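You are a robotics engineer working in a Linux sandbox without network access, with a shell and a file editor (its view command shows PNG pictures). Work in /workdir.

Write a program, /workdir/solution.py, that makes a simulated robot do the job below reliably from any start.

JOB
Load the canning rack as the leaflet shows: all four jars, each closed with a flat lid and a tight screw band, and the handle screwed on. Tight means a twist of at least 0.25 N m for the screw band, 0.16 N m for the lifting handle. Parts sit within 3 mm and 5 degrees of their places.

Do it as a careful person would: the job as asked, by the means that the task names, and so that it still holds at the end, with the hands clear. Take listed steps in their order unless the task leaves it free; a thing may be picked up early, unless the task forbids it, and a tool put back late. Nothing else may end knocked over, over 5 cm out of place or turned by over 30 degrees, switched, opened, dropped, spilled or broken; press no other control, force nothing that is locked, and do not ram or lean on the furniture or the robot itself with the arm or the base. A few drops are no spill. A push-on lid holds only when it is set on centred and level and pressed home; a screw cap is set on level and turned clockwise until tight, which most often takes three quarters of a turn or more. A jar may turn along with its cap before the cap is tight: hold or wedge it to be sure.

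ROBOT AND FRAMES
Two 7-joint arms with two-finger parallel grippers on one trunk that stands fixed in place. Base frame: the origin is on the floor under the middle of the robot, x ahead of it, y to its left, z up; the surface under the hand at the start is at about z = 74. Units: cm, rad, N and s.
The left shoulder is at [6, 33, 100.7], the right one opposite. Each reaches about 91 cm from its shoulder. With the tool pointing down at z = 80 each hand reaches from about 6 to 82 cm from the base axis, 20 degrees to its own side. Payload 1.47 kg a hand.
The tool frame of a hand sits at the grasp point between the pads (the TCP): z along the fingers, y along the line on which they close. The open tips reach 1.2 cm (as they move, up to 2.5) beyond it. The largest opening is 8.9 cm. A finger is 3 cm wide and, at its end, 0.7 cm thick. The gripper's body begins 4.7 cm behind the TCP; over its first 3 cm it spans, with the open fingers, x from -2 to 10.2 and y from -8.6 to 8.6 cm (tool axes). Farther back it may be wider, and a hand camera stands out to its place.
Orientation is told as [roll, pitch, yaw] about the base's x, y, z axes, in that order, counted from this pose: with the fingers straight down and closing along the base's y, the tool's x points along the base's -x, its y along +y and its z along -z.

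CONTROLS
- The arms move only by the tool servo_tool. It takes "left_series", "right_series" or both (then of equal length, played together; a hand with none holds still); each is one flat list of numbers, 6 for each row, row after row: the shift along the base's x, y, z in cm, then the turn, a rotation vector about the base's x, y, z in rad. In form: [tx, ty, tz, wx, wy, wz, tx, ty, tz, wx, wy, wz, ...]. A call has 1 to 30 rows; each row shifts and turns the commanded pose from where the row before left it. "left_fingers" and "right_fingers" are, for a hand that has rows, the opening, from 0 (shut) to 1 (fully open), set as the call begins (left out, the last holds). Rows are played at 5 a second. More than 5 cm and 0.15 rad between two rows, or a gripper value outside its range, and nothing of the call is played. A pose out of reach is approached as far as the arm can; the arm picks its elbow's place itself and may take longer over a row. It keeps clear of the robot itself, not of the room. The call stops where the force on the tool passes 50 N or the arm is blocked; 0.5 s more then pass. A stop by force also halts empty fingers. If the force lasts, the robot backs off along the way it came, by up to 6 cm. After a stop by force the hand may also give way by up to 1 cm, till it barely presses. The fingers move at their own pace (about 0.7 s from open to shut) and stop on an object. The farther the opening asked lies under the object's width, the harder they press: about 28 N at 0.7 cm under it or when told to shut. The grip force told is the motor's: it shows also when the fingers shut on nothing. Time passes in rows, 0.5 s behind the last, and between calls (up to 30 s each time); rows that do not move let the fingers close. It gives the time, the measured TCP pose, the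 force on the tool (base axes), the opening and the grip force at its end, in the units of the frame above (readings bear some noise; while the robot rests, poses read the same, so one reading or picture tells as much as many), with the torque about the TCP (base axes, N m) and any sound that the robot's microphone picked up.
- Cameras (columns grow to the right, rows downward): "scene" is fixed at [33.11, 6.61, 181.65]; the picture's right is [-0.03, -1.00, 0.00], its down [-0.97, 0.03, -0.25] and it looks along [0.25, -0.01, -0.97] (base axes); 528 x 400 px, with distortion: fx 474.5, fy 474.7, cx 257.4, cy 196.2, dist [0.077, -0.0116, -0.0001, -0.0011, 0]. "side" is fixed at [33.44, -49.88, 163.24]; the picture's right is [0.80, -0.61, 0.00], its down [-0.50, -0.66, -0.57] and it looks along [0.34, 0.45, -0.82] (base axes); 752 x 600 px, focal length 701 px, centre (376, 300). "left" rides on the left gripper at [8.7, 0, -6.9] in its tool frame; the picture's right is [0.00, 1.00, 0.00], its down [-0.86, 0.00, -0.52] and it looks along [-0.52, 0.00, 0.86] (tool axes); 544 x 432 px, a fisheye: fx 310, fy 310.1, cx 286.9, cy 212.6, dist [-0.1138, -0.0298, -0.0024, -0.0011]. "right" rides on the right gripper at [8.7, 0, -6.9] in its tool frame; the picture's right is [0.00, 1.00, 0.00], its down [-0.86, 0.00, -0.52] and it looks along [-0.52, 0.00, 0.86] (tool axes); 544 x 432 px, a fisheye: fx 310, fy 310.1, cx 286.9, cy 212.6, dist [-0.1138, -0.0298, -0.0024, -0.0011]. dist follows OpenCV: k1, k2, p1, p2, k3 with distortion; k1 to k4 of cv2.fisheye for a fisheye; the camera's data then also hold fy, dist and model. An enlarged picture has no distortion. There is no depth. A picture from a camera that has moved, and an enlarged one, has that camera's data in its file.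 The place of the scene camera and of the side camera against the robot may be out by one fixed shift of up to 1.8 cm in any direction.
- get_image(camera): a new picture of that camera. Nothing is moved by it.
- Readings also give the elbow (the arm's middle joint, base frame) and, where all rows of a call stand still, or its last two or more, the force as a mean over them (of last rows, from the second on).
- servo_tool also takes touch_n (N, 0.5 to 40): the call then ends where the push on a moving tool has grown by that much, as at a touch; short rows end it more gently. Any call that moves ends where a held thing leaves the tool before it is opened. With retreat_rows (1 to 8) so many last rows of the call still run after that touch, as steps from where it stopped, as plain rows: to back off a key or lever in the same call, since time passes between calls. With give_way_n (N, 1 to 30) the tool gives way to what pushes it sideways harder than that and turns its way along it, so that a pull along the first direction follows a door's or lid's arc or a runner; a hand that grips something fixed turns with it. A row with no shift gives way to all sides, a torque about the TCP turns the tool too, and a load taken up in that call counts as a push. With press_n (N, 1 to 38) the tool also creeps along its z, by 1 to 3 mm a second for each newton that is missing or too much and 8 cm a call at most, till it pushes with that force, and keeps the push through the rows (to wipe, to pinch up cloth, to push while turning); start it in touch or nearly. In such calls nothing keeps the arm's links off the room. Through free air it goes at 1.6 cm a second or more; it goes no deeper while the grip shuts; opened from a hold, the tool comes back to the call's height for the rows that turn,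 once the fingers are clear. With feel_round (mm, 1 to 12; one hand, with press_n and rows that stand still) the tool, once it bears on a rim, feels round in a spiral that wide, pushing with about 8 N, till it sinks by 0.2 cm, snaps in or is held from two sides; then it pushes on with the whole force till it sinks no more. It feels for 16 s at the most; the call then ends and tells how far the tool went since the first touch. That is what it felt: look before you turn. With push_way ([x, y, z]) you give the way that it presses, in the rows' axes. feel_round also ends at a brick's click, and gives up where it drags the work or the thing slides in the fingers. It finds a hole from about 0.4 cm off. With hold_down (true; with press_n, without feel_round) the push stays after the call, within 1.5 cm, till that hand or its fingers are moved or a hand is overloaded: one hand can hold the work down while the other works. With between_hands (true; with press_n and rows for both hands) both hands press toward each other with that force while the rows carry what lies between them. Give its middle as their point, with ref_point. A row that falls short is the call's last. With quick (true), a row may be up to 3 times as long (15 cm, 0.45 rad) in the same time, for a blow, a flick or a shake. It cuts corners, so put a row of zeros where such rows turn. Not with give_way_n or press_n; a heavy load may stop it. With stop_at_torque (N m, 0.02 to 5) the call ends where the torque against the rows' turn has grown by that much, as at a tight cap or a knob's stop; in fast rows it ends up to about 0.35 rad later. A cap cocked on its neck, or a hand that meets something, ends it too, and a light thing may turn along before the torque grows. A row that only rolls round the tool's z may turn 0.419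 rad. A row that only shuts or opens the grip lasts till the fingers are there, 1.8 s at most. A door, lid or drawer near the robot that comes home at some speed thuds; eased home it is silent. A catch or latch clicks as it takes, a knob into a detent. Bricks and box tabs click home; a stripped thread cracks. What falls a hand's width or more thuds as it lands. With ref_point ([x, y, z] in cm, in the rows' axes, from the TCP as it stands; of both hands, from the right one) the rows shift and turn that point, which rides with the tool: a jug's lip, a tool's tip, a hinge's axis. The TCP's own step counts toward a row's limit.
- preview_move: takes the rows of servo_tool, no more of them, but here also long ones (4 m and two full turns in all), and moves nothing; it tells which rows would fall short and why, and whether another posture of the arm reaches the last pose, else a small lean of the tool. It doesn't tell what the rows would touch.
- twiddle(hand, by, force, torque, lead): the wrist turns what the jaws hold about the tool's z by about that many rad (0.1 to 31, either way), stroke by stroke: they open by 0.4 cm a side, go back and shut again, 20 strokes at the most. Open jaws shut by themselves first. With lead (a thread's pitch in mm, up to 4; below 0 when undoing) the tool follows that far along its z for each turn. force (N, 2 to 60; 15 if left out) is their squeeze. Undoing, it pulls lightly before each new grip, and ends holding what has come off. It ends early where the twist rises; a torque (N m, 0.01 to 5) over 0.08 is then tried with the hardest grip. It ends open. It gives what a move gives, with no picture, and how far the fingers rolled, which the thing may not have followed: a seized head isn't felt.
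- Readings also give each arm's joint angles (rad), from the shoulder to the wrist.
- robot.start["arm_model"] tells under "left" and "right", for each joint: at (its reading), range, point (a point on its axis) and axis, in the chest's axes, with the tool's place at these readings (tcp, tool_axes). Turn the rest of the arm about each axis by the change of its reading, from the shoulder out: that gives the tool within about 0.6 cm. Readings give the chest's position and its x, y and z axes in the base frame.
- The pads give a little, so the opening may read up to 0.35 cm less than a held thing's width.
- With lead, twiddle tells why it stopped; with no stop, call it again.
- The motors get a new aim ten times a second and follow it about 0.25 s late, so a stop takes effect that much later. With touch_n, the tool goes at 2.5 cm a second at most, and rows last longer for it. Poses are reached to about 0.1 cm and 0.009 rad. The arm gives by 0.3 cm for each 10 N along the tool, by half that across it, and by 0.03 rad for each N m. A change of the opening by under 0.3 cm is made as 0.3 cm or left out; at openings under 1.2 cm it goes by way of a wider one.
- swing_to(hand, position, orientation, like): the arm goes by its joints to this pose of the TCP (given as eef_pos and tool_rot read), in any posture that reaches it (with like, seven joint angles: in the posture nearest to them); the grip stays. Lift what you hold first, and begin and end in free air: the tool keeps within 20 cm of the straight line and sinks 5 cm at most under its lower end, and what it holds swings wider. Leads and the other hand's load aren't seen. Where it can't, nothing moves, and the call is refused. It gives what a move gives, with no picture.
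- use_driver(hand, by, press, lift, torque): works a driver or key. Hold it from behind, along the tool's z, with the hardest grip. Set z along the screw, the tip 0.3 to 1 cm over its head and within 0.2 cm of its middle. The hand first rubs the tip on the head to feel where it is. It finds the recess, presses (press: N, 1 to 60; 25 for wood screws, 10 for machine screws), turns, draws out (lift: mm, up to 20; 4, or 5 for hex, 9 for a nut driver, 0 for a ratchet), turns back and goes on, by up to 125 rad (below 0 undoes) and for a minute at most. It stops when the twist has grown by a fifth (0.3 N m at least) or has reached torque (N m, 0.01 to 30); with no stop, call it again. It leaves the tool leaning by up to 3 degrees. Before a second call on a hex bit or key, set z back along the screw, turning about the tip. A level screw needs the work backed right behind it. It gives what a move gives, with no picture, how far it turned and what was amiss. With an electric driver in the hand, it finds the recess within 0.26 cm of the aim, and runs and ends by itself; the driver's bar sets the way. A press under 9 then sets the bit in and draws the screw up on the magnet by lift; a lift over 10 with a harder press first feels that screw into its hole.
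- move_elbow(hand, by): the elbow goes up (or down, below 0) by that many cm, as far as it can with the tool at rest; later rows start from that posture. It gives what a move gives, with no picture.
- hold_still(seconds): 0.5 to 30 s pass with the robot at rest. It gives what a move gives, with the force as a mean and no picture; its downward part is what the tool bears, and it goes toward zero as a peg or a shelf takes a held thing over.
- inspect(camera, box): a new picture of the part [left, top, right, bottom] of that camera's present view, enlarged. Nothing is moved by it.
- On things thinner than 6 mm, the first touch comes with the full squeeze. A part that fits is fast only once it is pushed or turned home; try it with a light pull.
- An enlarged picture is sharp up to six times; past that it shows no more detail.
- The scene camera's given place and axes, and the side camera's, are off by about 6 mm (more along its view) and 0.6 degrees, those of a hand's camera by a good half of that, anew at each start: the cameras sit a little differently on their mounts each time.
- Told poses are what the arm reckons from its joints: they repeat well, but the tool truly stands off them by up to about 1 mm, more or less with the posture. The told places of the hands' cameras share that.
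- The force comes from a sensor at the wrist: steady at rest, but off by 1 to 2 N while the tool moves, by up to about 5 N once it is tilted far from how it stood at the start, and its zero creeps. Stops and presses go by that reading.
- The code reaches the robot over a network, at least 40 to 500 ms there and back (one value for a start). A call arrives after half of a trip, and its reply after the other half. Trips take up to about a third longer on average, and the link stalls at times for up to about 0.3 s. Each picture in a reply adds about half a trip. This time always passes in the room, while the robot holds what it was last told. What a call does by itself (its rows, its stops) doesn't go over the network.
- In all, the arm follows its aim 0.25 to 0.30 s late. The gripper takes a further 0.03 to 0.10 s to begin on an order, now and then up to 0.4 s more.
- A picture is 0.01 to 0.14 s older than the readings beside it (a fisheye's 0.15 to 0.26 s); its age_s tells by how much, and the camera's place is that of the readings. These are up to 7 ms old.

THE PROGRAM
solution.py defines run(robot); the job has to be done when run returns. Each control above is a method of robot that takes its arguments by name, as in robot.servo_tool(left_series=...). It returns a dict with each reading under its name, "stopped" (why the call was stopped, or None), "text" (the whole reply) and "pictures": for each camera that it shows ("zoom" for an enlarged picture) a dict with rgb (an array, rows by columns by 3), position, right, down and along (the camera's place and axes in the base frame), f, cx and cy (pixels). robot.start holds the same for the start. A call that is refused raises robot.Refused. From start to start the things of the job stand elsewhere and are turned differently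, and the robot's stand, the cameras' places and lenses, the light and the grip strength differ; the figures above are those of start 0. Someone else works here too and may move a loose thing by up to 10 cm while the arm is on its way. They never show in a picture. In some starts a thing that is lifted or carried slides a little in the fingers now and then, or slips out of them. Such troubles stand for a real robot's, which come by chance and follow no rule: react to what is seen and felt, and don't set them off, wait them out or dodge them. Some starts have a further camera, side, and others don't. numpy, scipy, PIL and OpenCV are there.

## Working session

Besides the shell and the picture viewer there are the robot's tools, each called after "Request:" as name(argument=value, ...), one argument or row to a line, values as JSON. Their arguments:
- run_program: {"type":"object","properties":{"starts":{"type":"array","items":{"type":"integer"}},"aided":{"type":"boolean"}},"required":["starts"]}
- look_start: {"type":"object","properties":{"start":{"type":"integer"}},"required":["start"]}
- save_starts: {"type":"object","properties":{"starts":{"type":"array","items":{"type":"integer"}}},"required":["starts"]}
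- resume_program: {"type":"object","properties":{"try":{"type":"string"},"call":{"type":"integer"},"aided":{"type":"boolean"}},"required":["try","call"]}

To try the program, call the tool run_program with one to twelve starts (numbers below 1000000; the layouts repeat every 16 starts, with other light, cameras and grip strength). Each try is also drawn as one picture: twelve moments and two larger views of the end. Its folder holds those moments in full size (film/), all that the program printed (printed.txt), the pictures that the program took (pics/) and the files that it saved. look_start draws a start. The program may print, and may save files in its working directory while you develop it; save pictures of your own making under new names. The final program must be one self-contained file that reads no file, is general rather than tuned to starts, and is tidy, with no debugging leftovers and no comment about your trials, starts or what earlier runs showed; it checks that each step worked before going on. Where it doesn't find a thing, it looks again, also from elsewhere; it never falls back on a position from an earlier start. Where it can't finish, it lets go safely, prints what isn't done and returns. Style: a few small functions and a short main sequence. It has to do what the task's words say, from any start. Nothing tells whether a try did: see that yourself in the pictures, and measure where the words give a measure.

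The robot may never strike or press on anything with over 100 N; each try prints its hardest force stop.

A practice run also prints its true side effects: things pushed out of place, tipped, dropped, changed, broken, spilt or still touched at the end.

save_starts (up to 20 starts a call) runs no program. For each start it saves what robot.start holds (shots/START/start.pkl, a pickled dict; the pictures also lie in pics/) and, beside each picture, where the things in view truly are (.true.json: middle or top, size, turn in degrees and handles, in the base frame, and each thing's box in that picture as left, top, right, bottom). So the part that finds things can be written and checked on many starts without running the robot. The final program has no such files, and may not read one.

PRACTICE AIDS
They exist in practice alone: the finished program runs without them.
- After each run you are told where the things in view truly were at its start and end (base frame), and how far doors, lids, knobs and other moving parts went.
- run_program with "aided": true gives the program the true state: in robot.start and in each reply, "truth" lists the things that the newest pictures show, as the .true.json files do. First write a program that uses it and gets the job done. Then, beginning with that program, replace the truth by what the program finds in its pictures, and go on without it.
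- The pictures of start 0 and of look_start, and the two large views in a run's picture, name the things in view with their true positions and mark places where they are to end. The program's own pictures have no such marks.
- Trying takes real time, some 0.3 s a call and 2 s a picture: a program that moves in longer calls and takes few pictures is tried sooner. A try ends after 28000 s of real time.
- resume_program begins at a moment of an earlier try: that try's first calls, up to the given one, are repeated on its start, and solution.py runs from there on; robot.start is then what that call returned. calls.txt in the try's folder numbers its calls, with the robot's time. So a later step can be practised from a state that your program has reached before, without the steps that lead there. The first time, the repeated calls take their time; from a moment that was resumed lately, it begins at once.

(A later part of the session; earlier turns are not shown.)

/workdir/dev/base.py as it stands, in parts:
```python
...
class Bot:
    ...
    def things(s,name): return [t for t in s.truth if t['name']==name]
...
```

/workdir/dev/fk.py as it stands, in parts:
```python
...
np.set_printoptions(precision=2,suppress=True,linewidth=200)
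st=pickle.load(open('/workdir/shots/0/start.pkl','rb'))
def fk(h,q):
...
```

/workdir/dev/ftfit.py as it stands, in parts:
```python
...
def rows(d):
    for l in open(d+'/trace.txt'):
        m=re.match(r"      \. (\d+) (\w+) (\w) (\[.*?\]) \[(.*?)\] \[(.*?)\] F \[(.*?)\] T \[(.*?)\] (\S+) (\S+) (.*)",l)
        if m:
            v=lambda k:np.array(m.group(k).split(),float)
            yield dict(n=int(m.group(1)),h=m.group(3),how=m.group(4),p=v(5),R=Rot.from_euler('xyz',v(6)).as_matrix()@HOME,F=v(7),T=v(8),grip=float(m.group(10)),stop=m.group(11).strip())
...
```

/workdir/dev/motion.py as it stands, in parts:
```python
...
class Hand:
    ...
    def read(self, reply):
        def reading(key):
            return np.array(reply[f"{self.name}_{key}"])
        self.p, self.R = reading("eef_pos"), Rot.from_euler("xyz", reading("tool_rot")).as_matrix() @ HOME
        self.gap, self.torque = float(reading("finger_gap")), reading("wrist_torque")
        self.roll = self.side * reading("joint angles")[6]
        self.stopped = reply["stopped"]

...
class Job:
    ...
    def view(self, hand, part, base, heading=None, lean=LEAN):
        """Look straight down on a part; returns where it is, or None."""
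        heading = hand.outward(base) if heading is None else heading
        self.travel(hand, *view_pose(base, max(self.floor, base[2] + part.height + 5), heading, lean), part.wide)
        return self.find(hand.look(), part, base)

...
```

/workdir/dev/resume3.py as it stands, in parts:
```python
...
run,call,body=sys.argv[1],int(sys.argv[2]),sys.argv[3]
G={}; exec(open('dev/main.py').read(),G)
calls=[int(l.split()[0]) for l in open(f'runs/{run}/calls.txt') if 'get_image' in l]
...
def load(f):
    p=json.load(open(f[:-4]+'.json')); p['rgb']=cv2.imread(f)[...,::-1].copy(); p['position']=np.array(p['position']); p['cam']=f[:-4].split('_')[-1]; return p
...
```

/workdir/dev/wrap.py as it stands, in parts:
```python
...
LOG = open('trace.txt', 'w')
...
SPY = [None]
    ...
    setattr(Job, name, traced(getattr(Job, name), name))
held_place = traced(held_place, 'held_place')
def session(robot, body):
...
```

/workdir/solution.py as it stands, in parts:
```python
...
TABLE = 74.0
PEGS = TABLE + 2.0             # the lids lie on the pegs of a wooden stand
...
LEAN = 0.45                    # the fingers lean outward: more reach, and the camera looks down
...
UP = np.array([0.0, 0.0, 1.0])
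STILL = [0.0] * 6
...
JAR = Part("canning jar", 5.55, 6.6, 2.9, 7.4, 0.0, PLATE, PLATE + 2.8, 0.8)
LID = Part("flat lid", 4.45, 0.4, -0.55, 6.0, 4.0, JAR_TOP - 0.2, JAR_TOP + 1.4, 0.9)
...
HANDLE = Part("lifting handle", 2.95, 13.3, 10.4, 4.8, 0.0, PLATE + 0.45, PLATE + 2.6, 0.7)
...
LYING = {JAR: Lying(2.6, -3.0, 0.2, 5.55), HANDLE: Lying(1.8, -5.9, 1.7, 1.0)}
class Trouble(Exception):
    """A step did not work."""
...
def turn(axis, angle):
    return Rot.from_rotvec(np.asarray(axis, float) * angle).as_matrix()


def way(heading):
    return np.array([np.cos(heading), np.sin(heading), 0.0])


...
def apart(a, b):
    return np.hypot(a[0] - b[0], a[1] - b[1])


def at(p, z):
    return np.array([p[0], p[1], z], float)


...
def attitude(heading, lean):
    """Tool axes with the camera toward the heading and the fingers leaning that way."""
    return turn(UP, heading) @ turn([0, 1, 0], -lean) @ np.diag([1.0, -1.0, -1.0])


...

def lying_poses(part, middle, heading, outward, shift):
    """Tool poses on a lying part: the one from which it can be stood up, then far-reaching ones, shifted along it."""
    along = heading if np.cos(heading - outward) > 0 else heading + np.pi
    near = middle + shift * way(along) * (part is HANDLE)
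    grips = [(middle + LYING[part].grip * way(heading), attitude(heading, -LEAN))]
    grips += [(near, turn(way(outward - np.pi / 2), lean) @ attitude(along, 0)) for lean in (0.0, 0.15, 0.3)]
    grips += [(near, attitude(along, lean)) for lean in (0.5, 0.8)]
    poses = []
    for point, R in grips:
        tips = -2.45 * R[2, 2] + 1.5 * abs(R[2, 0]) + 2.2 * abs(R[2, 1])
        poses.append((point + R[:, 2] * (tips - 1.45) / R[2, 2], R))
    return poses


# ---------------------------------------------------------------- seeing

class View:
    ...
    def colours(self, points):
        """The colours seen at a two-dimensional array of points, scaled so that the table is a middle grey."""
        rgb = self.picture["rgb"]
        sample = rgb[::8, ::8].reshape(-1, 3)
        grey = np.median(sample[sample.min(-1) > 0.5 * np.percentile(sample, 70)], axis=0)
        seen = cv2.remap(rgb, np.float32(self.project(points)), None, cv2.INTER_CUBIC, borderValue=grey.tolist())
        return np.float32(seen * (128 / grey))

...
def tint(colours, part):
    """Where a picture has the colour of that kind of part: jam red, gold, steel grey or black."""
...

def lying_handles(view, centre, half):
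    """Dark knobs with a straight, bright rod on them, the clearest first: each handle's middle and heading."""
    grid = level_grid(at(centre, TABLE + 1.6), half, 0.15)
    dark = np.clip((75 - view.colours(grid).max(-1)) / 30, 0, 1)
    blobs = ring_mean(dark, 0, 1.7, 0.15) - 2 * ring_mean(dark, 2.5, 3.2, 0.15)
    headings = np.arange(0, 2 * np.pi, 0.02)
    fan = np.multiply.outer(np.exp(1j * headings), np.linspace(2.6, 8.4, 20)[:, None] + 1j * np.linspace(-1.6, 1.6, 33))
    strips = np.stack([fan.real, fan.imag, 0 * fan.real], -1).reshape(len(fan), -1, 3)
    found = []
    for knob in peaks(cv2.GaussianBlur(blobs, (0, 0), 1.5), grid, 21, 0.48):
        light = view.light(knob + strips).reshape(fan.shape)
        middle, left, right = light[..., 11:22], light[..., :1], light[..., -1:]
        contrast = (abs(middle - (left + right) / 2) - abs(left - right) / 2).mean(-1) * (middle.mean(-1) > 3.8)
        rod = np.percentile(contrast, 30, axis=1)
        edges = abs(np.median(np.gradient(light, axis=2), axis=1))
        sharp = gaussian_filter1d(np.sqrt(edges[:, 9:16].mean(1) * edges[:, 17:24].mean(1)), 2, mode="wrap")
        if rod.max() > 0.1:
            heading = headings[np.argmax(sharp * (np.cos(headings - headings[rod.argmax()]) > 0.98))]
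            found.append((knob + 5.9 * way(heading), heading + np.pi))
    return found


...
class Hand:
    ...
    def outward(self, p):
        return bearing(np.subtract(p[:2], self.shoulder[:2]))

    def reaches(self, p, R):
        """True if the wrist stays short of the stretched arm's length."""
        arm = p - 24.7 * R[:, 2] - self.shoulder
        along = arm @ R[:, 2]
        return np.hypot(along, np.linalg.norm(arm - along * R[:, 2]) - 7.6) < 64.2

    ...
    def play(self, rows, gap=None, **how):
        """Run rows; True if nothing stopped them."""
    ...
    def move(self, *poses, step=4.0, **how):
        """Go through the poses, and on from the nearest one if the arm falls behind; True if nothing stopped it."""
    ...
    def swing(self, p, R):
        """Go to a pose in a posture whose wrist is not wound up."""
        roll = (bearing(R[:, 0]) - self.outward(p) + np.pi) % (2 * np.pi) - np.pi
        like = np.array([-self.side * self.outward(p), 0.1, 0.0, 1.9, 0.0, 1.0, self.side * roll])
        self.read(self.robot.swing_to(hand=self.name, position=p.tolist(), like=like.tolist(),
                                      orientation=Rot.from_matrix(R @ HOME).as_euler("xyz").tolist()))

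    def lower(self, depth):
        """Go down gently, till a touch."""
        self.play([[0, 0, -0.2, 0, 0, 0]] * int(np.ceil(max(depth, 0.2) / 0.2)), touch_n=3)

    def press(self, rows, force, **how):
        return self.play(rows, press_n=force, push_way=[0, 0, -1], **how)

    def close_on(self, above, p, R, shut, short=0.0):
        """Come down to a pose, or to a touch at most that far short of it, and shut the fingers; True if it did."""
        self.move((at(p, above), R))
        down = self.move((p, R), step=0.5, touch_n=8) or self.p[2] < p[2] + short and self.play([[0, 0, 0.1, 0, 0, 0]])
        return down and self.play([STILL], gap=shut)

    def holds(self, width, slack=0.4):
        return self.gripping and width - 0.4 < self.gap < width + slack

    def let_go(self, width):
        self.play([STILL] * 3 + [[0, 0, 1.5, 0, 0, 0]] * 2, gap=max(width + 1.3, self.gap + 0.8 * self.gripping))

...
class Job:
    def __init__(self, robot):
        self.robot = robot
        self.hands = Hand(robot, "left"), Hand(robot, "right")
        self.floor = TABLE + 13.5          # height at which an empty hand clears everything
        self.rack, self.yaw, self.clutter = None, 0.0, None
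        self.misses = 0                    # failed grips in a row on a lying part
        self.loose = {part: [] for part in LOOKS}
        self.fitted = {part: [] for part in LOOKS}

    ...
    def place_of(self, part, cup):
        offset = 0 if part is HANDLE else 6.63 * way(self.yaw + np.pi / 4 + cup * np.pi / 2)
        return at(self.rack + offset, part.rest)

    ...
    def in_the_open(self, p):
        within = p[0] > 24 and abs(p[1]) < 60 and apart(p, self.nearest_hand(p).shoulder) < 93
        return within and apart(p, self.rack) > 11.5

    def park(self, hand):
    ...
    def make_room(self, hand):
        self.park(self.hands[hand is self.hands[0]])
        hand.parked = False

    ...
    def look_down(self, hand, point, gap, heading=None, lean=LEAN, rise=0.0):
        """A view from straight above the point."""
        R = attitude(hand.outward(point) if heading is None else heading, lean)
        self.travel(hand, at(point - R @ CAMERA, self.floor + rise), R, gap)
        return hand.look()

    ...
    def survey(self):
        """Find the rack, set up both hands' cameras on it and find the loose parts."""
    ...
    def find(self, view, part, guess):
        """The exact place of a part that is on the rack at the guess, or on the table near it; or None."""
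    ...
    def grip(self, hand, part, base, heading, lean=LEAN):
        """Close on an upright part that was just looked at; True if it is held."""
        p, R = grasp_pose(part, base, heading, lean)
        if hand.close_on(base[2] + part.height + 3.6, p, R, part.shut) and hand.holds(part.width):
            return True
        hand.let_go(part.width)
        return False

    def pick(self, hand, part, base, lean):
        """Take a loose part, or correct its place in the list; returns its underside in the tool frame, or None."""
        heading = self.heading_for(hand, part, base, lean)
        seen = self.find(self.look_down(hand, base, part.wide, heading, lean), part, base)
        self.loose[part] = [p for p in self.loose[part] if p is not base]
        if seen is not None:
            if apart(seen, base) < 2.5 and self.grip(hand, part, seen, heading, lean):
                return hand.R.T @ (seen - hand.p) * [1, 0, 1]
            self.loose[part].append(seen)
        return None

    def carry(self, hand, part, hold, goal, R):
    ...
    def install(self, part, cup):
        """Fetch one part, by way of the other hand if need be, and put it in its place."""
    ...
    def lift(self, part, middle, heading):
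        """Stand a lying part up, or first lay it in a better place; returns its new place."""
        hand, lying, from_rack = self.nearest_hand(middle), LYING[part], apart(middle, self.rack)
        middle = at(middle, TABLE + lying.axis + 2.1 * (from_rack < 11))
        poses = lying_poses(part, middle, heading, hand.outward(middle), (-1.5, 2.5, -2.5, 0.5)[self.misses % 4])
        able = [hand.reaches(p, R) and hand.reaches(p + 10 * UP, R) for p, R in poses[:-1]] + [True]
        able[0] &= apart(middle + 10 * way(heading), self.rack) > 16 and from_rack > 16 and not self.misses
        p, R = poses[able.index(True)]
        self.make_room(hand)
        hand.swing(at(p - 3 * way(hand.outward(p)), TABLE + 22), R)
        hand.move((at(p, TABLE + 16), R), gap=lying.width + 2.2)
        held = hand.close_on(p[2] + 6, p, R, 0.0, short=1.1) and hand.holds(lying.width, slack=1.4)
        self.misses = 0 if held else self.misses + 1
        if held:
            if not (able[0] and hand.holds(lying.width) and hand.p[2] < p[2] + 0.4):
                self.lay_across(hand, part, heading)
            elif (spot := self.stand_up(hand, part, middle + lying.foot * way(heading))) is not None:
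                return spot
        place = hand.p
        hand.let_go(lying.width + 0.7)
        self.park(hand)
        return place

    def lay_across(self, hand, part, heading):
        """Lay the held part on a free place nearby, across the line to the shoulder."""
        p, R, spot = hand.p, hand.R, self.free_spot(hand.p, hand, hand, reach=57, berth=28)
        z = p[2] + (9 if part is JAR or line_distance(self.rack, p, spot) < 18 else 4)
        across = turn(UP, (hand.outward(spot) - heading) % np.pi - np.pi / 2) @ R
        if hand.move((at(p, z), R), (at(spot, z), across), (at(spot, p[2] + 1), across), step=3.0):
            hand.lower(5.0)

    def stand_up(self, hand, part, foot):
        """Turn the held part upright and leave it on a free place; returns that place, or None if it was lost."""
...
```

View /workdir/v/a.png

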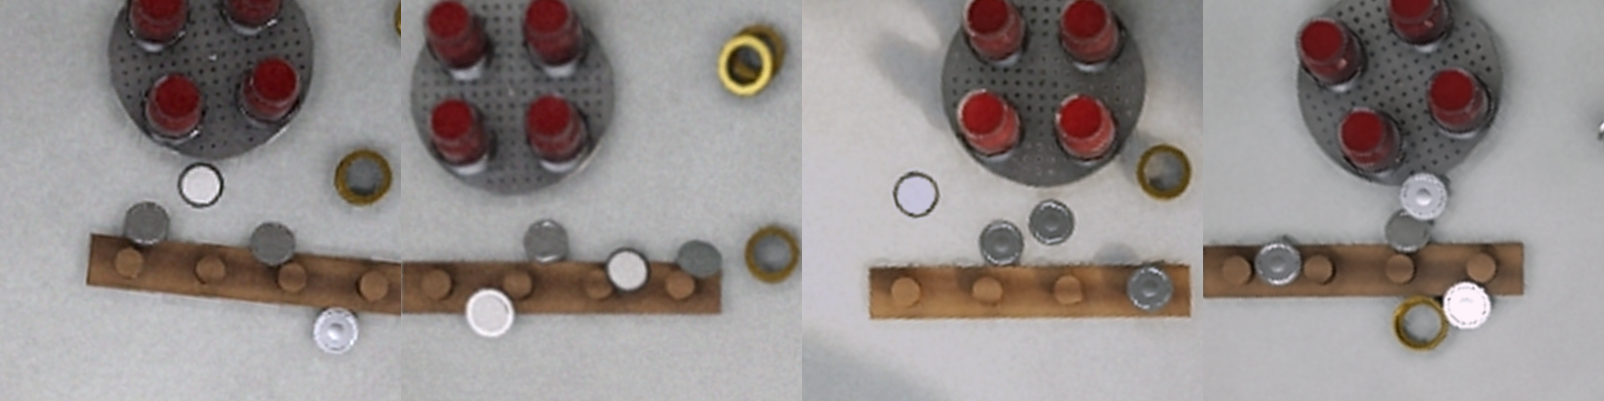

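```bash
cd /workdir; python3 - <<'E'
import glob,collections,re
C=collections.Counter(); N=0
for b in '023 028 030 033 039 044 047 054'.split():
    for d in glob.glob(f'runs/{b}_*'):
        try: T=open(d+'/trace.txt').read().split('\n')
        except Exception: continue
        N+=1; what=None; ev=[]; nth=collections.Counter()
        for i,l in enumerate(T):
            if l.startswith('>>') and 'install' in l: what=l.split()[3]
            if '!!' in l and 'left the tool' in l:
                nxt=[x.split()[2] for x in T[i:i+4] if x.startswith('  =')][:1]
                if nxt!=['grip']: ev.append(what); C[what]+=1
        if ev: print(d[5:],int(d.split('start')[1])%16,ev,end='; ')
print(); print(N,C)
E
```

```text
028_start23 7 ['JAR']; 028_start12 12 ['JAR']; 030_start37 5 ['HANDLE']; 033_start64 0 ['LID']; 033_start65 1 ['HANDLE']; 033_start71 7 ['HANDLE']; 033_start69 5 ['JAR']; 033_start73 9 ['HANDLE']; 039_start69 5 ['HANDLE', 'HANDLE', 'HANDLE']; 039_start88 8 ['JAR']; 039_start81 1 ['JAR']; 047_start105 9 ['HANDLE']; 047_start117 5 ['HANDLE']; 047_start102 6 ['HANDLE']; 054_start2 2 ['JAR']; 054_start3 3 ['JAR']; 
80 Counter({'HANDLE': 10, 'JAR': 7, 'LID': 1})
```

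```bash
cd /workdir; python3 - <<'E'
s=open('dev/main.py').read()
def rep(a,b):
    global s
    assert s.count(a)==1,(s.count(a),a); s=s.replace(a,b)
a=s.index('def lying_poses'); b=s.index('# ---------------------------------------------------------------- seeing')
s=s[:a]+'''def lying_grips(part, middle, heading, outward, shift):
    """Tool poses and widths on a lying part: the grip by which it can be stood up, then ever farther-reaching ones."""
    lying = LYING[part]
    along, across = (outward + (angle - outward + np.pi / 2) % np.pi - np.pi / 2 for angle in heading + QUARTER[:2])
    near = middle + (shift * way(along) if part is HANDLE else lying.grip * way(heading))
    grips = [(middle + lying.grip * way(heading), attitude(heading, -LEAN), lying.width)]
    grips += [(near, turn(way(outward - np.pi / 2), lean) @ attitude(along, 0), lying.width) for lean in (0, 0.15, 0.3)]
    for lean in 0.5, 0.8, 1.0:
        grips += [(near, attitude(along, lean), lying.width)]
        grips += [(near, attitude(across, lean), part.height)] * (part is JAR)
    for point, R, width in grips:
        tips = -2.45 * R[2, 2] + 1.5 * abs(R[2, 0]) + 2.2 * abs(R[2, 1])
        yield point + R[:, 2] * (tips - 1.45) / R[2, 2], R, width


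'''+s[b:]
rep("heading + QUARTER[:2])","(heading, heading + np.pi / 2))")
rep('''    along, across = (outward + (angle - outward + np.pi / 2) % np.pi - np.pi / 2 for angle in (heading, heading + np.pi / 2))
''','''    along, across = outward + (heading - outward + np.array([np.pi / 2, 0])) % np.pi - np.pi / 2
''')
a=s.index("        poses = lying_poses(part"); b=s.index("    def lay_across")
s=s[:a]+'''        grips = list(lying_grips(part, middle, heading, hand.outward(middle), (-1.5, 2.5, -2.5, 0.5)[self.misses % 4]))
        able = [hand.reaches(p, R) and hand.reaches(p + 10 * UP, R) for p, R, _ in grips]
        able[0] &= apart(middle + 10 * way(heading), self.rack) > 16 and from_rack > 16 and not self.misses
        if not any(able):
            raise Trouble(f"a {part.name} lies out of reach")
        p, R, width = grips[able.index(True)]
        self.make_room(hand)
        hand.swing(at(p - 3 * way(hand.outward(p)), TABLE + 22), R)
        hand.move((at(p, TABLE + 16), R), gap=width + 2.2)
        held = hand.close_on(p[2] + 6, p, R, 0.0, short=1.1) and hand.holds(width, slack=1.4)
        self.misses = 0 if held else self.misses + 1
        if held:
            if not (able[0] and hand.holds(width) and hand.p[2] < p[2] + 0.4):
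                self.lay_across(hand, part, heading)
            elif (spot := self.stand_up(hand, part, middle + lying.foot * way(heading))) is not None:
                return spot
        place = hand.p
        hand.let_go(width + 0.7)
        self.park(hand)
        return place

'''+s[b:]
# sliding a flat part clear
rep('''def lying_handles(view, centre, half):''','''def way_out(view, place, rack):
    """The level direction in which the table beside a flat part is clearest of the rack and of coloured things."""
    headings = np.arange(0, 2 * np.pi, 0.1)
    rays = np.array([[at(place, TABLE + 1) + far * way(heading) for far in np.arange(3, 8, 0.5)] for heading in headings])
    blocked = ~tint(view.colours(rays), LID) | (np.linalg.norm(rays - rack, axis=-1) < 10.5)
    return way(headings[np.argmin(gaussian_filter1d(blocked.mean(1), 6, mode="wrap"))])


def lying_handles(view, centre, half):''')
rep('''        seen = self.find(self.look_down(hand, base, part.wide, heading, lean), part, base)
        self.loose[part] = [p for p in self.loose[part] if p is not base]
        if seen is not None:
            if apart(seen, base) < 2.5 and self.grip(hand, part, seen, heading, lean):
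                return hand.R.T @ (seen - hand.p) * [1, 0, 1]
            self.loose[part].append(seen)
        return None
''','''        view = self.look_down(hand, base, part.wide, heading, lean)
        seen = self.find(view, part, base)
        self.loose[part] = [p for p in self.loose[part] if p is not base]
        if seen is None:
            return None
        if apart(seen, base) < 2.5:
            if self.grip(hand, part, seen, heading, lean):
                self.misses = 0
                return hand.R.T @ (seen - hand.p) * [1, 0, 1]
            self.misses += 1
            if self.misses % 2 == 0 and part not in LYING and self.in_the_open(seen):
                seen = hand.slide(seen, way_out(view, seen, self.rack), heading)
        self.loose[part].append(seen)
        return None
''')
rep('''    def holds(self, width, slack=0.4):''','''    def slide(self, place, direction, heading):
        """Draw a flat part off what it leans on, under the shut fingertips; returns its new place."""
        R = attitude(heading, LEAN)
        self.move((at(place, PEGS + 4) - R @ [-1.2, 0, 2.5], R), gap=0.0)
        self.lower(6.0)
        self.press([STILL] * 2 + [np.r_[0.4 * direction, 0, 0, 0]] * 10, 3, give_way_n=8)
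        self.let_go(0.0)
        return at(place + 4 * direction, TABLE)

    def holds(self, width, slack=0.4):''')
rep("# failed grips in a row on a lying part","# failed grips in a row")
open('dev/main.py','w').write(s)
E
awk 'length>120{print FILENAME": "FNR}' dev/main.py
python3 - <<'E'
import numpy as np,pickle
G={}; exec(open('/workdir/dev/main.py').read(),G); globals().update(G)
class R: start=pickle.load(open('/workdir/shots/0/start.pkl','rb'))
R.start.setdefault('stopped',None)
h=Hand(R,'left')
for part in JAR,HANDLE:
  for d in 72,76,80,84,88,92:
    m=at(h.shoulder+[d,0,0],TABLE+LYING[part].axis); row=[]
    for hd in np.radians(np.arange(0,181,15)):
        g=list(lying_grips(part,m,hd,0.0,-1.5)); able=[h.reaches(p,Q) and h.reaches(p+10*UP,Q) for p,Q,_ in g]
        row.append(str(able.index(True)) if any(able) else '-')
    print(part.name,d,*row)
E
cat > dev/x7.py <<'E'

import random
def body(job):
    rnd = random.Random(int(abs(job.hands[0].p[0]) * 100) + 11); armed = [None]; play = Hand.play
    def cut(hand, rows, gap=None, **how):
        kind = armed[0]
        if kind and hand.gripping and len(rows) > 4 and not how and gap is None:
            k = min(rnd.choice([3, 3, 4, 4, 5, 6]), len(rows) - 2); armed[0] = None
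            play(hand, rows[:k]); p = hand.p
            play(hand, [np.array(rows[k]) * f for f in (0.1, 0.2, 0.3)], gap=8.9)
            hand.stopped = 'dropped'; job.robot.hold_still(seconds=3); job.robot.get_image(camera=hand.name)
            print('>>', SPY[0].n, 'DROP', kind.name, k, p, [(t['centre'], t['tilt']) for t in SPY[0].truth if t['name'] == kind.name and (t['tilt'] or t['centre'][2] not in (77.3, 78.2, 76.2, 81.5))], file=LOG)
            return False
        return play(hand, rows, gap, **how)
    Hand.play = cut
    job.survey()
    jars = np.mean(job.loose[JAR], axis=0)
    cups = sorted(range(4), key=lambda cup: -apart(job.place_of(JAR, cup), jars))
    for i, cup in enumerate(cups):
        armed[0] = JAR if i == 3 or (i == 0 and rnd.random() < .6) else None
        job.install(JAR, cup)
    for i, cup in enumerate(cups):
        armed[0] = LID if i in (0, 3) else None
        job.install(LID, cup)
def run(robot): session(robot, body)
E
sed -i "s/^held_place = traced/Hand.slide = traced(Hand.slide, 'slide')\nheld_place = traced/" dev/wrap.py; cat dev/main.py dev/wrap.py dev/x7.py > solution.py
```

```text
dev/main.py: 256
canning jar 72 2 2 2 2 2 2 2 0 0 0 0 0 0
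canning jar 76 3 3 3 3 3 3 3 3 0 0 0 0 0
canning jar 80 4 4 4 6 5 5 5 5 5 6 0 0 0
canning jar 84 6 6 6 - 7 7 7 7 7 8 6 6 6
canning jar 88 8 8 - - - 9 9 9 - - - 8 8
canning jar 92 - - - - - - - - - - - - -
lifting handle 72 1 1 1 2 2 2 2 0 0 0 0 0 0
lifting handle 76 2 2 2 3 3 3 3 3 0 0 0 0 0
lifting handle 80 3 3 3 4 - - - - - 4 0 0 0
lifting handle 84 4 4 5 6 - - - - - 6 5 4 4
lifting handle 88 5 5 6 - - - - - - - 6 5 5
lifting handle 92 - - - - - - - - - - - - -
```

```bash
cd /workdir && wc -l dev/main.py && sed -n 1,330p dev/main.py
```

```text
943 dev/main.py
"""Load the canning rack: four jars, four flat lids, four screw bands, then the lifting handle."""
from collections import namedtuple

import cv2
import numpy as np
from scipy.ndimage import gaussian_filter1d, map_coordinates, maximum_filter
from scipy.optimize import least_squares
from scipy.spatial import cKDTree
from scipy.spatial.transform import Rotation as Rot

TABLE = 74.0
PEGS = TABLE + 2.0             # the lids lie on the pegs of a wooden stand
PLATE = TABLE + 0.9            # top of the rack's plate
PITCH = 1.245                  # of the holes in that plate
JAR_TOP = PLATE + 6.6          # mouth of a jar that stands in its cup
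LEAN = 0.45                    # the fingers lean outward: more reach, and the camera looks down
WEDGE = 0.28, 5.0              # tilt and sideways push that jam a jar in its cup
CAMERA = np.array([8.7, 0.0, -6.9])
MIDDLE = np.array([60.0, 0.0, TABLE])
HOME = np.diag([-1.0, 1.0, -1.0])
UP = np.array([0.0, 0.0, 1.0])
STILL = [0.0] * 6

# bite: height of the fingertips over the part's underside; wide, shut: finger openings;
# rest: height of its underside on the rack before it is screwed; over: the same just before it is lowered;
# proud: how far above its rest the lowering may end
Part = namedtuple("Part", "name width height bite wide shut rest over proud")
JAR = Part("canning jar", 5.55, 6.6, 2.9, 7.4, 0.0, PLATE, PLATE + 2.8, 0.8)
LID = Part("flat lid", 4.45, 0.4, -0.55, 6.0, 4.0, JAR_TOP - 0.2, JAR_TOP + 1.4, 0.9)
BAND = Part("screw band", 5.3, 1.4, 0.2, 6.8, 0.0, JAR_TOP - 0.5, JAR_TOP + 1.6, 0.4)
HANDLE = Part("lifting handle", 2.95, 13.3, 10.4, 4.8, 0.0, PLATE + 0.45, PLATE + 2.6, 0.7)

# face: radii between which the top has the part's tint; rings: radii of its edges; least: score that counts;
# top, held: circles (see fit_circles) seen from above, and in the fingers; slide: how far it may slip in them
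Look = namedtuple("Look", "face rings least top held slide")
LOOKS = {
    JAR: Look((0, 1.6), (1.9,), 0.6, [(1.9, 6.6, 0)], [(1.95, 6.6, 1), (2.05, 5.72, -1)], 0.3),
    LID: Look((1.0, 2.2), (1.87, 2.28), 0.58, [(1.87, 0.4, 0)], [(1.87, 0.4, 0), (2.23, 0.3, 0)], 0.0),
    BAND: Look((2.05, 2.55), (1.92, 2.66), 0.55, [(1.92, 1.4, 0), (2.66, 1.4, 0)],
               [(1.92, 1.35, 0), (2.7, 1.3, -1), (2.7, 0, 1)], 0.3),
    HANDLE: Look((0, 1.2), (1.4,), 0.62, [(1.4, 13.3, 0)], [(1.9, 0.2, 0), (1.1, 0.4, 1)], 0.0),
}

# a part on its side: height of its axis, distances along that from its middle to its foot and to the grip, width there
Lying = namedtuple("Lying", "axis foot grip width")
LYING = {JAR: Lying(2.6, -3.0, 0.2, 5.55), HANDLE: Lying(1.8, -5.9, 1.7, 1.0)}


class Trouble(Exception):
    """A step did not work."""


# ---------------------------------------------------------------- geometry

def turn(axis, angle):
    return Rot.from_rotvec(np.asarray(axis, float) * angle).as_matrix()


def way(heading):
    return np.array([np.cos(heading), np.sin(heading), 0.0])


def bearing(v):
    return np.arctan2(v[1], v[0])


def apart(a, b):
    return np.hypot(a[0] - b[0], a[1] - b[1])


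def at(p, z):
    return np.array([p[0], p[1], z], float)


def line_distance(p, a, b):
    """Distance on the table from the point p to the stretch from a to b."""
    p, stretch = (p - a)[:2], (b - a)[:2]
    return apart(p, stretch * np.clip(p @ stretch / max(stretch @ stretch, 1e-9), 0, 1))


def attitude(heading, lean):
    """Tool axes with the camera toward the heading and the fingers leaning that way."""
    return turn(UP, heading) @ turn([0, 1, 0], -lean) @ np.diag([1.0, -1.0, -1.0])


def rows_through(poses, step):
    """Rows for servo_tool that lead from the first pose through the others and come to rest."""
    rows = []
    for (p0, R0), (p1, R1) in zip(poses, poses[1:]):
        row = np.r_[p1 - p0, Rot.from_matrix(R1 @ R0.T).as_rotvec()]
        count = int(np.ceil(max(np.linalg.norm(row[:3]) / step, np.linalg.norm(row[3:]) / 0.14, 1e-6)))
        rows += [row / count] * count
    return rows + [STILL]


def grasp_pose(part, base, heading, lean=LEAN):
    """Tool pose that puts the low corners of the fingertips beside an upright part."""
    tip = np.interp(part.width, [3, 4.5, 5.4, 7], [2.45, 2.33, 2.2, 1.85])
    ahead = 1.5 * np.cos(lean) - tip * np.sin(lean) - 0.4
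    z = max(base[2] + part.bite, TABLE) + tip * np.cos(lean) + 1.5 * np.sin(lean)
    return at(base, z) + ahead * way(heading), attitude(heading, lean)


def lying_grips(part, middle, heading, outward, shift):
    """Tool poses and widths on a lying part: the grip by which it can be stood up, then ever farther-reaching ones."""
    lying = LYING[part]
    along, across = outward + (heading - outward + np.array([np.pi / 2, 0])) % np.pi - np.pi / 2
    near = middle + (shift * way(along) if part is HANDLE else lying.grip * way(heading))
    grips = [(middle + lying.grip * way(heading), attitude(heading, -LEAN), lying.width)]
    grips += [(near, turn(way(outward - np.pi / 2), lean) @ attitude(along, 0), lying.width) for lean in (0, 0.15, 0.3)]
    for lean in 0.5, 0.8, 1.0:
        grips += [(near, attitude(along, lean), lying.width)]
        grips += [(near, attitude(across, lean), part.height)] * (part is JAR)
    for point, R, width in grips:
        tips = -2.45 * R[2, 2] + 1.5 * abs(R[2, 0]) + 2.2 * abs(R[2, 1])
        yield point + R[:, 2] * (tips - 1.45) / R[2, 2], R, width


# ---------------------------------------------------------------- seeing

class View:
    """A picture and its camera, put right by the small shift and turn of the camera's mount."""

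    def __init__(self, picture, mount=STILL):
        axes = np.array([picture["right"], picture["down"], picture["along"]], float)
        self.picture = picture
        self.position = picture["position"] + np.array(mount[:3]) @ axes
        self.axes = Rot.from_rotvec(mount[3:]).as_matrix().T @ axes

    def project(self, points):
        lens = self.picture
        x, y, z = np.moveaxis((points - self.position) @ self.axes.T, -1, 0)
        k, off = lens.get("dist", [0] * 5), np.hypot(x, y) + 1e-9
        if lens.get("model") == "fisheye":
            angle = np.arctan2(off, z)
            scale = angle * np.polyval([*k[3::-1], 1], np.minimum(angle, 1.2) ** 2) / off
            u, v = x * scale, y * scale
        else:
            u, v = x / z, y / z
            r2 = np.minimum(u * u + v * v, 2)
            scale = np.polyval([k[4], k[1], k[0], 1], r2)
            u, v = (u * scale + 2 * k[2] * u * v + k[3] * (r2 + 2 * u * u),
                    v * scale + 2 * k[3] * u * v + k[2] * (r2 + 2 * v * v))
        return np.stack([lens["f"] * u + lens["cx"], lens.get("fy", lens["f"]) * v + lens["cy"]], -1)

    def colours(self, points):
        """The colours seen at a two-dimensional array of points, scaled so that the table is a middle grey."""
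        rgb = self.picture["rgb"]
        sample = rgb[::8, ::8].reshape(-1, 3)
        grey = np.median(sample[sample.min(-1) > 0.5 * np.percentile(sample, 70)], axis=0)
        seen = cv2.remap(rgb, np.float32(self.project(points)), None, cv2.INTER_CUBIC, borderValue=grey.tolist())
        return np.float32(seen * (128 / grey))

    def light(self, points):
        return np.log(self.colours(points).mean(-1) + 10)


def level_grid(centre, half, step):
    """Points of a level square round the centre, rows along x and columns along y."""
    count = round(half / step)
    i, j = np.mgrid[-count:count + 1, -count:count + 1] * step
    return centre + np.stack([i, j, 0 * i], -1)


def peaks(score, grid, spacing, least):
    """Places of the local maxima of a score over a grid, the best first."""
    tops = (score == maximum_filter(score, spacing)) & (score > least)
    tops[[0, -1]] = tops[:, [0, -1]] = False
    i, j = np.nonzero(tops)
    places, values, step = grid[i, j], score[i, j], grid[1, 0, 0] - grid[0, 0, 0]
    for axis, (di, dj) in enumerate(np.eye(2, dtype=int)):
        before, after = score[i - di, j - dj], score[i + di, j + dj]
        places[:, axis] += step * (after - before) / (2 * (2 * values - before - after) + 1e-9)
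    return places[np.argsort(-values)]


def ring_mean(image, inner, outer, step):
    """For each pixel, the mean of the image between two distances from it."""
    distance = np.linalg.norm(level_grid(np.zeros(3), outer, step), axis=-1)
    ring = np.float32((distance >= inner) & (distance <= outer))
    return cv2.filter2D(np.float32(image), -1, ring / ring.sum(), borderType=cv2.BORDER_CONSTANT)


def roundness(colours, radius):
    """For each pixel, how well the edges at that many pixels from it run round it (-1 to 1)."""
    image = cv2.GaussianBlur(np.sqrt(colours), (0, 0), 1.0)
    slope = sum(unit * part for unit, part in zip((1, 1j), np.gradient(image, axis=(0, 1))))
    field = (slope ** 2).sum(-1) / ((abs(slope) ** 2).sum(-1) + 0.02)
    i, j = np.mgrid[-int(radius) - 2:int(radius) + 3, -int(radius) - 2:int(radius) + 3]
    ring = np.maximum(1.2 - abs(np.hypot(i, j) - radius), 0)
    kernel = ring * np.exp(2j * np.arctan2(j, i)) / ring.sum()
    return sum(cv2.filter2D(np.float32(f(field)), -1, f(kernel), borderType=cv2.BORDER_CONSTANT)
               for f in (np.real, np.imag))


def tint(colours, part):
    """Where a picture has the colour of that kind of part: jam red, gold, steel grey or black."""
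    red, green, blue = np.moveaxis(colours, -1, 0)
    if part is JAR:
        return red - green > 0.38 * (red + 10)
    if part is BAND:
        return (green - blue > 0.34 * (green + 10)) & (red > green)
    if part is LID:
        return (red - blue < 0.2 * (red + 10)) & (green > 30)
    return (colours.max(-1) < 45) & (red - blue < 10)


def spots(view, part, centre, half, least, step=0.1):
    """Undersides of the upright parts of one kind that rest at the centre's height, the clearest first."""
    grid = level_grid(centre + part.height * UP, half + 3, step)
    colours = view.colours(grid)
    share = ring_mean(tint(colours, part), *LOOKS[part].face, step)
    edges = np.mean([roundness(colours, radius / step) for radius in LOOKS[part].rings], axis=0)
    return list(peaks(edges + np.minimum(share - 0.85, 0), grid, round(4 / step), least) - part.height * UP)


def fit_circles(view, circles, base, slide=0.0):
    """Refine a part's place by its circles; returns the place and how clear the circles are there.

    A circle is a radius, a height and the half that is seen: the near one (1), the far one (-1) or both (0).
    """
    facing = bearing(view.position - base)
    rims = np.array([[*way(angle + facing), *(radius * way(angle + facing) + height * UP)]
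                     for radius, height, half in circles
                     for angle in np.arange(0, 2 * np.pi, 0.1 / radius) if half * np.cos(angle) >= 0])
    normals, offsets, place, stiff = rims[:, :3], rims[:, 3:], np.array(base, float), 0.3 / (slide + 1e-6)
    for width in (0.16, 0.12, 0.1, 0.08, 0.08, 0.08, 0.08, 0.08):
        span = np.linspace(-2.5, 2.5, 21) * width
        profiles = np.sqrt(view.colours(place + offsets[:, None] + span[:, None] * normals[:, None]))
        energy = (np.gradient(profiles, span, axis=1) ** 2).sum(-1) * np.exp(-(span / width) ** 2 / 2)
        weight = np.sqrt(energy.mean(1) / (energy.mean(1) + 10))
        misses = 1.3 * (energy @ span) / (energy.sum(1) + 1e-6)
        rays = place + offsets - view.position
        effect = np.c_[normals[:, :2], -(rays * normals).sum(1) / rays[:, 2]]
        place += np.linalg.lstsq(np.r_[effect * weight[:, None], [stiff * UP]],
                                 np.r_[misses * weight, stiff * (base[2] - place[2])], rcond=None)[0]
    return place, weight.mean()


def held_place(view, part, guess):
    """Where the underside of the part in the fingers is; it may have slid along them."""
    look, along = LOOKS[part], way(bearing(view.position - guess))
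    fits = [fit_circles(view, look.held, guess + shift * along, look.slide) for shift in np.linspace(-0.75, 0.75, 7)]
    return max(fits, key=lambda fit: fit[1] - 0.03 * apart(fit[0], guess))[0]


def lid_level(view, place):
    """The height of a loose lid: on its peg if the stand's wood shows round it, else on the table."""
    ring = np.array([[radius * way(angle) for angle in np.arange(0, 6.2, 0.1)] for radius in (2.8, 3.1, 3.4)])
    return PEGS if tint(view.colours(at(place, PEGS - 1) + ring), LID).mean() < 0.62 else TABLE


def way_out(view, place, rack):
    """The level direction in which the table beside a flat part is clearest of the rack and of coloured things."""
    headings = np.arange(0, 2 * np.pi, 0.1)
    rays = np.array([[at(place, TABLE + 1) + far * way(heading) for far in np.arange(3, 8, 0.5)] for heading in headings])
    blocked = ~tint(view.colours(rays), LID) | (np.linalg.norm(rays - rack, axis=-1) < 10.5)
    return way(headings[np.argmin(gaussian_filter1d(blocked.mean(1), 6, mode="wrap"))])


def lying_handles(view, centre, half):
    """Dark knobs with a straight, bright rod on them, the clearest first: each handle's middle and heading."""
    grid = level_grid(at(centre, TABLE + 1.6), half, 0.15)
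    dark = np.clip((75 - view.colours(grid).max(-1)) / 30, 0, 1)
    blobs = ring_mean(dark, 0, 1.7, 0.15) - 2 * ring_mean(dark, 2.5, 3.2, 0.15)
    headings = np.arange(0, 2 * np.pi, 0.02)
    fan = np.multiply.outer(np.exp(1j * headings), np.linspace(2.6, 8.4, 20)[:, None] + 1j * np.linspace(-1.6, 1.6, 33))
    strips = np.stack([fan.real, fan.imag, 0 * fan.real], -1).reshape(len(fan), -1, 3)
    found = []
    for knob in peaks(cv2.GaussianBlur(blobs, (0, 0), 1.5), grid, 21, 0.48):
        light = view.light(knob + strips).reshape(fan.shape)
        middle, left, right = light[..., 11:22], light[..., :1], light[..., -1:]
        contrast = (abs(middle - (left + right) / 2) - abs(left - right) / 2).mean(-1) * (middle.mean(-1) > 3.8)
        rod = np.percentile(contrast, 30, axis=1)
        edges = abs(np.median(np.gradient(light, axis=2), axis=1))
        sharp = gaussian_filter1d(np.sqrt(edges[:, 9:16].mean(1) * edges[:, 17:24].mean(1)), 2, mode="wrap")
        if rod.max() > 0.1:
            heading = headings[np.argmax(sharp * (np.cos(headings - headings[rod.argmax()]) > 0.98))]
            found.append((knob + 5.9 * way(heading), heading + np.pi))
    return found


def lying_jars(view, centre, half):
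    """Jam-red patches, each matched with the outline of a lying jar: its middle and the heading of its mouth."""
    grid = level_grid(at(centre, TABLE + 3.2), half, 0.15)
    red, green, blue = np.moveaxis(view.colours(grid), -1, 0)
    jam = np.clip(8 * (red - green - abs(green - blue)) / (red + 10) - 0.5, 0, 1)
    jam = cv2.morphologyEx(jam, cv2.MORPH_CLOSE, np.ones((5, 5)))
    headings = np.arange(0, 2 * np.pi, 0.1)
    turned = np.multiply.outer(np.exp(-1j * headings), level_grid(np.zeros(3), 4, 0.15) @ [1, 1j, 0])
    outlines = abs(turned.imag) < np.interp(turned.real, [-2.9, -2.8, 1.6, 2.1, 2.6, 2.7], [0, 2.5, 2.5, 1.8, 1.8, 0])
    found = []
    for middle in peaks(cv2.GaussianBlur(jam, (0, 0), 11), grid, 31, 0.55):
        patch = cv2.getRectSubPix(jam, (67, 67), tuple((middle - grid[0, 0])[1::-1] / 0.15))
        scores = [cv2.matchTemplate(patch, outline, cv2.TM_CCOEFF_NORMED).max() for outline in np.float32(outlines)]
        found.append((middle, headings[np.argmax(scores)]))
    return found


def clutter(view):
    """Points of the table at which the picture shows the edge of something."""
    grid = level_grid(MIDDLE, 62, 0.4)
    return grid[np.hypot(*np.gradient(cv2.GaussianBlur(view.light(grid), (0, 0), 1))) > 0.04][:, :2]


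def rack_outline(view):
    """The middle of the rack's round plate, or None."""
    grid = level_grid(at(MIDDLE, PLATE), 50, 0.25)
    return next(iter(peaks(roundness(view.colours(grid), 10.15 / 0.25), grid, 41, 0.46)), None)


def hole_grid(view, guess, trust=0.0):
    """Match the rack's grid of holes: its middle and turn, the holes' steps in the grid and their places."""
    grid = level_grid(at(guess, PLATE), 21, 0.06)
    hole = cv2.GaussianBlur(np.float32(np.hypot(*np.mgrid[-8:9, -8:9]) > 3.7), (0, 0), 0.9)
    holes = peaks(np.pad(cv2.matchTemplate(view.light(grid), hole, cv2.TM_CCOEFF_NORMED), 8), grid, 9, 0.85)
    z = holes @ [1, 1j, 0]
    pitches = PITCH * np.outer(np.linspace(0.92, 1.08, 13), np.exp(1j * np.arange(0, np.pi / 2, 0.01)))
    turned = z / pitches.reshape(-1, 1)
    waves = np.array([np.exp(2j * np.pi * f(turned)).sum(-1) for f in (np.real, np.imag)])
    best = np.argmax(abs(waves).sum(0))
    steps = turned[best] - np.angle(waves[:, best]) @ [1, 1j] / (2 * np.pi)
    good = abs(steps - np.round(steps)) < 0.2
    if good.sum() < 15:
        return None
    steps, z = np.round(steps[good]), z[good]
    pitch = np.vdot(steps - steps.mean(), z - z.mean()) / (len(z) * steps.var())
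    # the middle is the node that has the plate's edge round it and no holes on it or beyond that edge
    nodes = np.round(np.median(steps.real) + 1j * np.median(steps.imag)) + [1, 1j] @ np.mgrid[-7:8, -7:8].reshape(2, -1)
    middles = z.mean() + pitch * (nodes - steps.mean())
```

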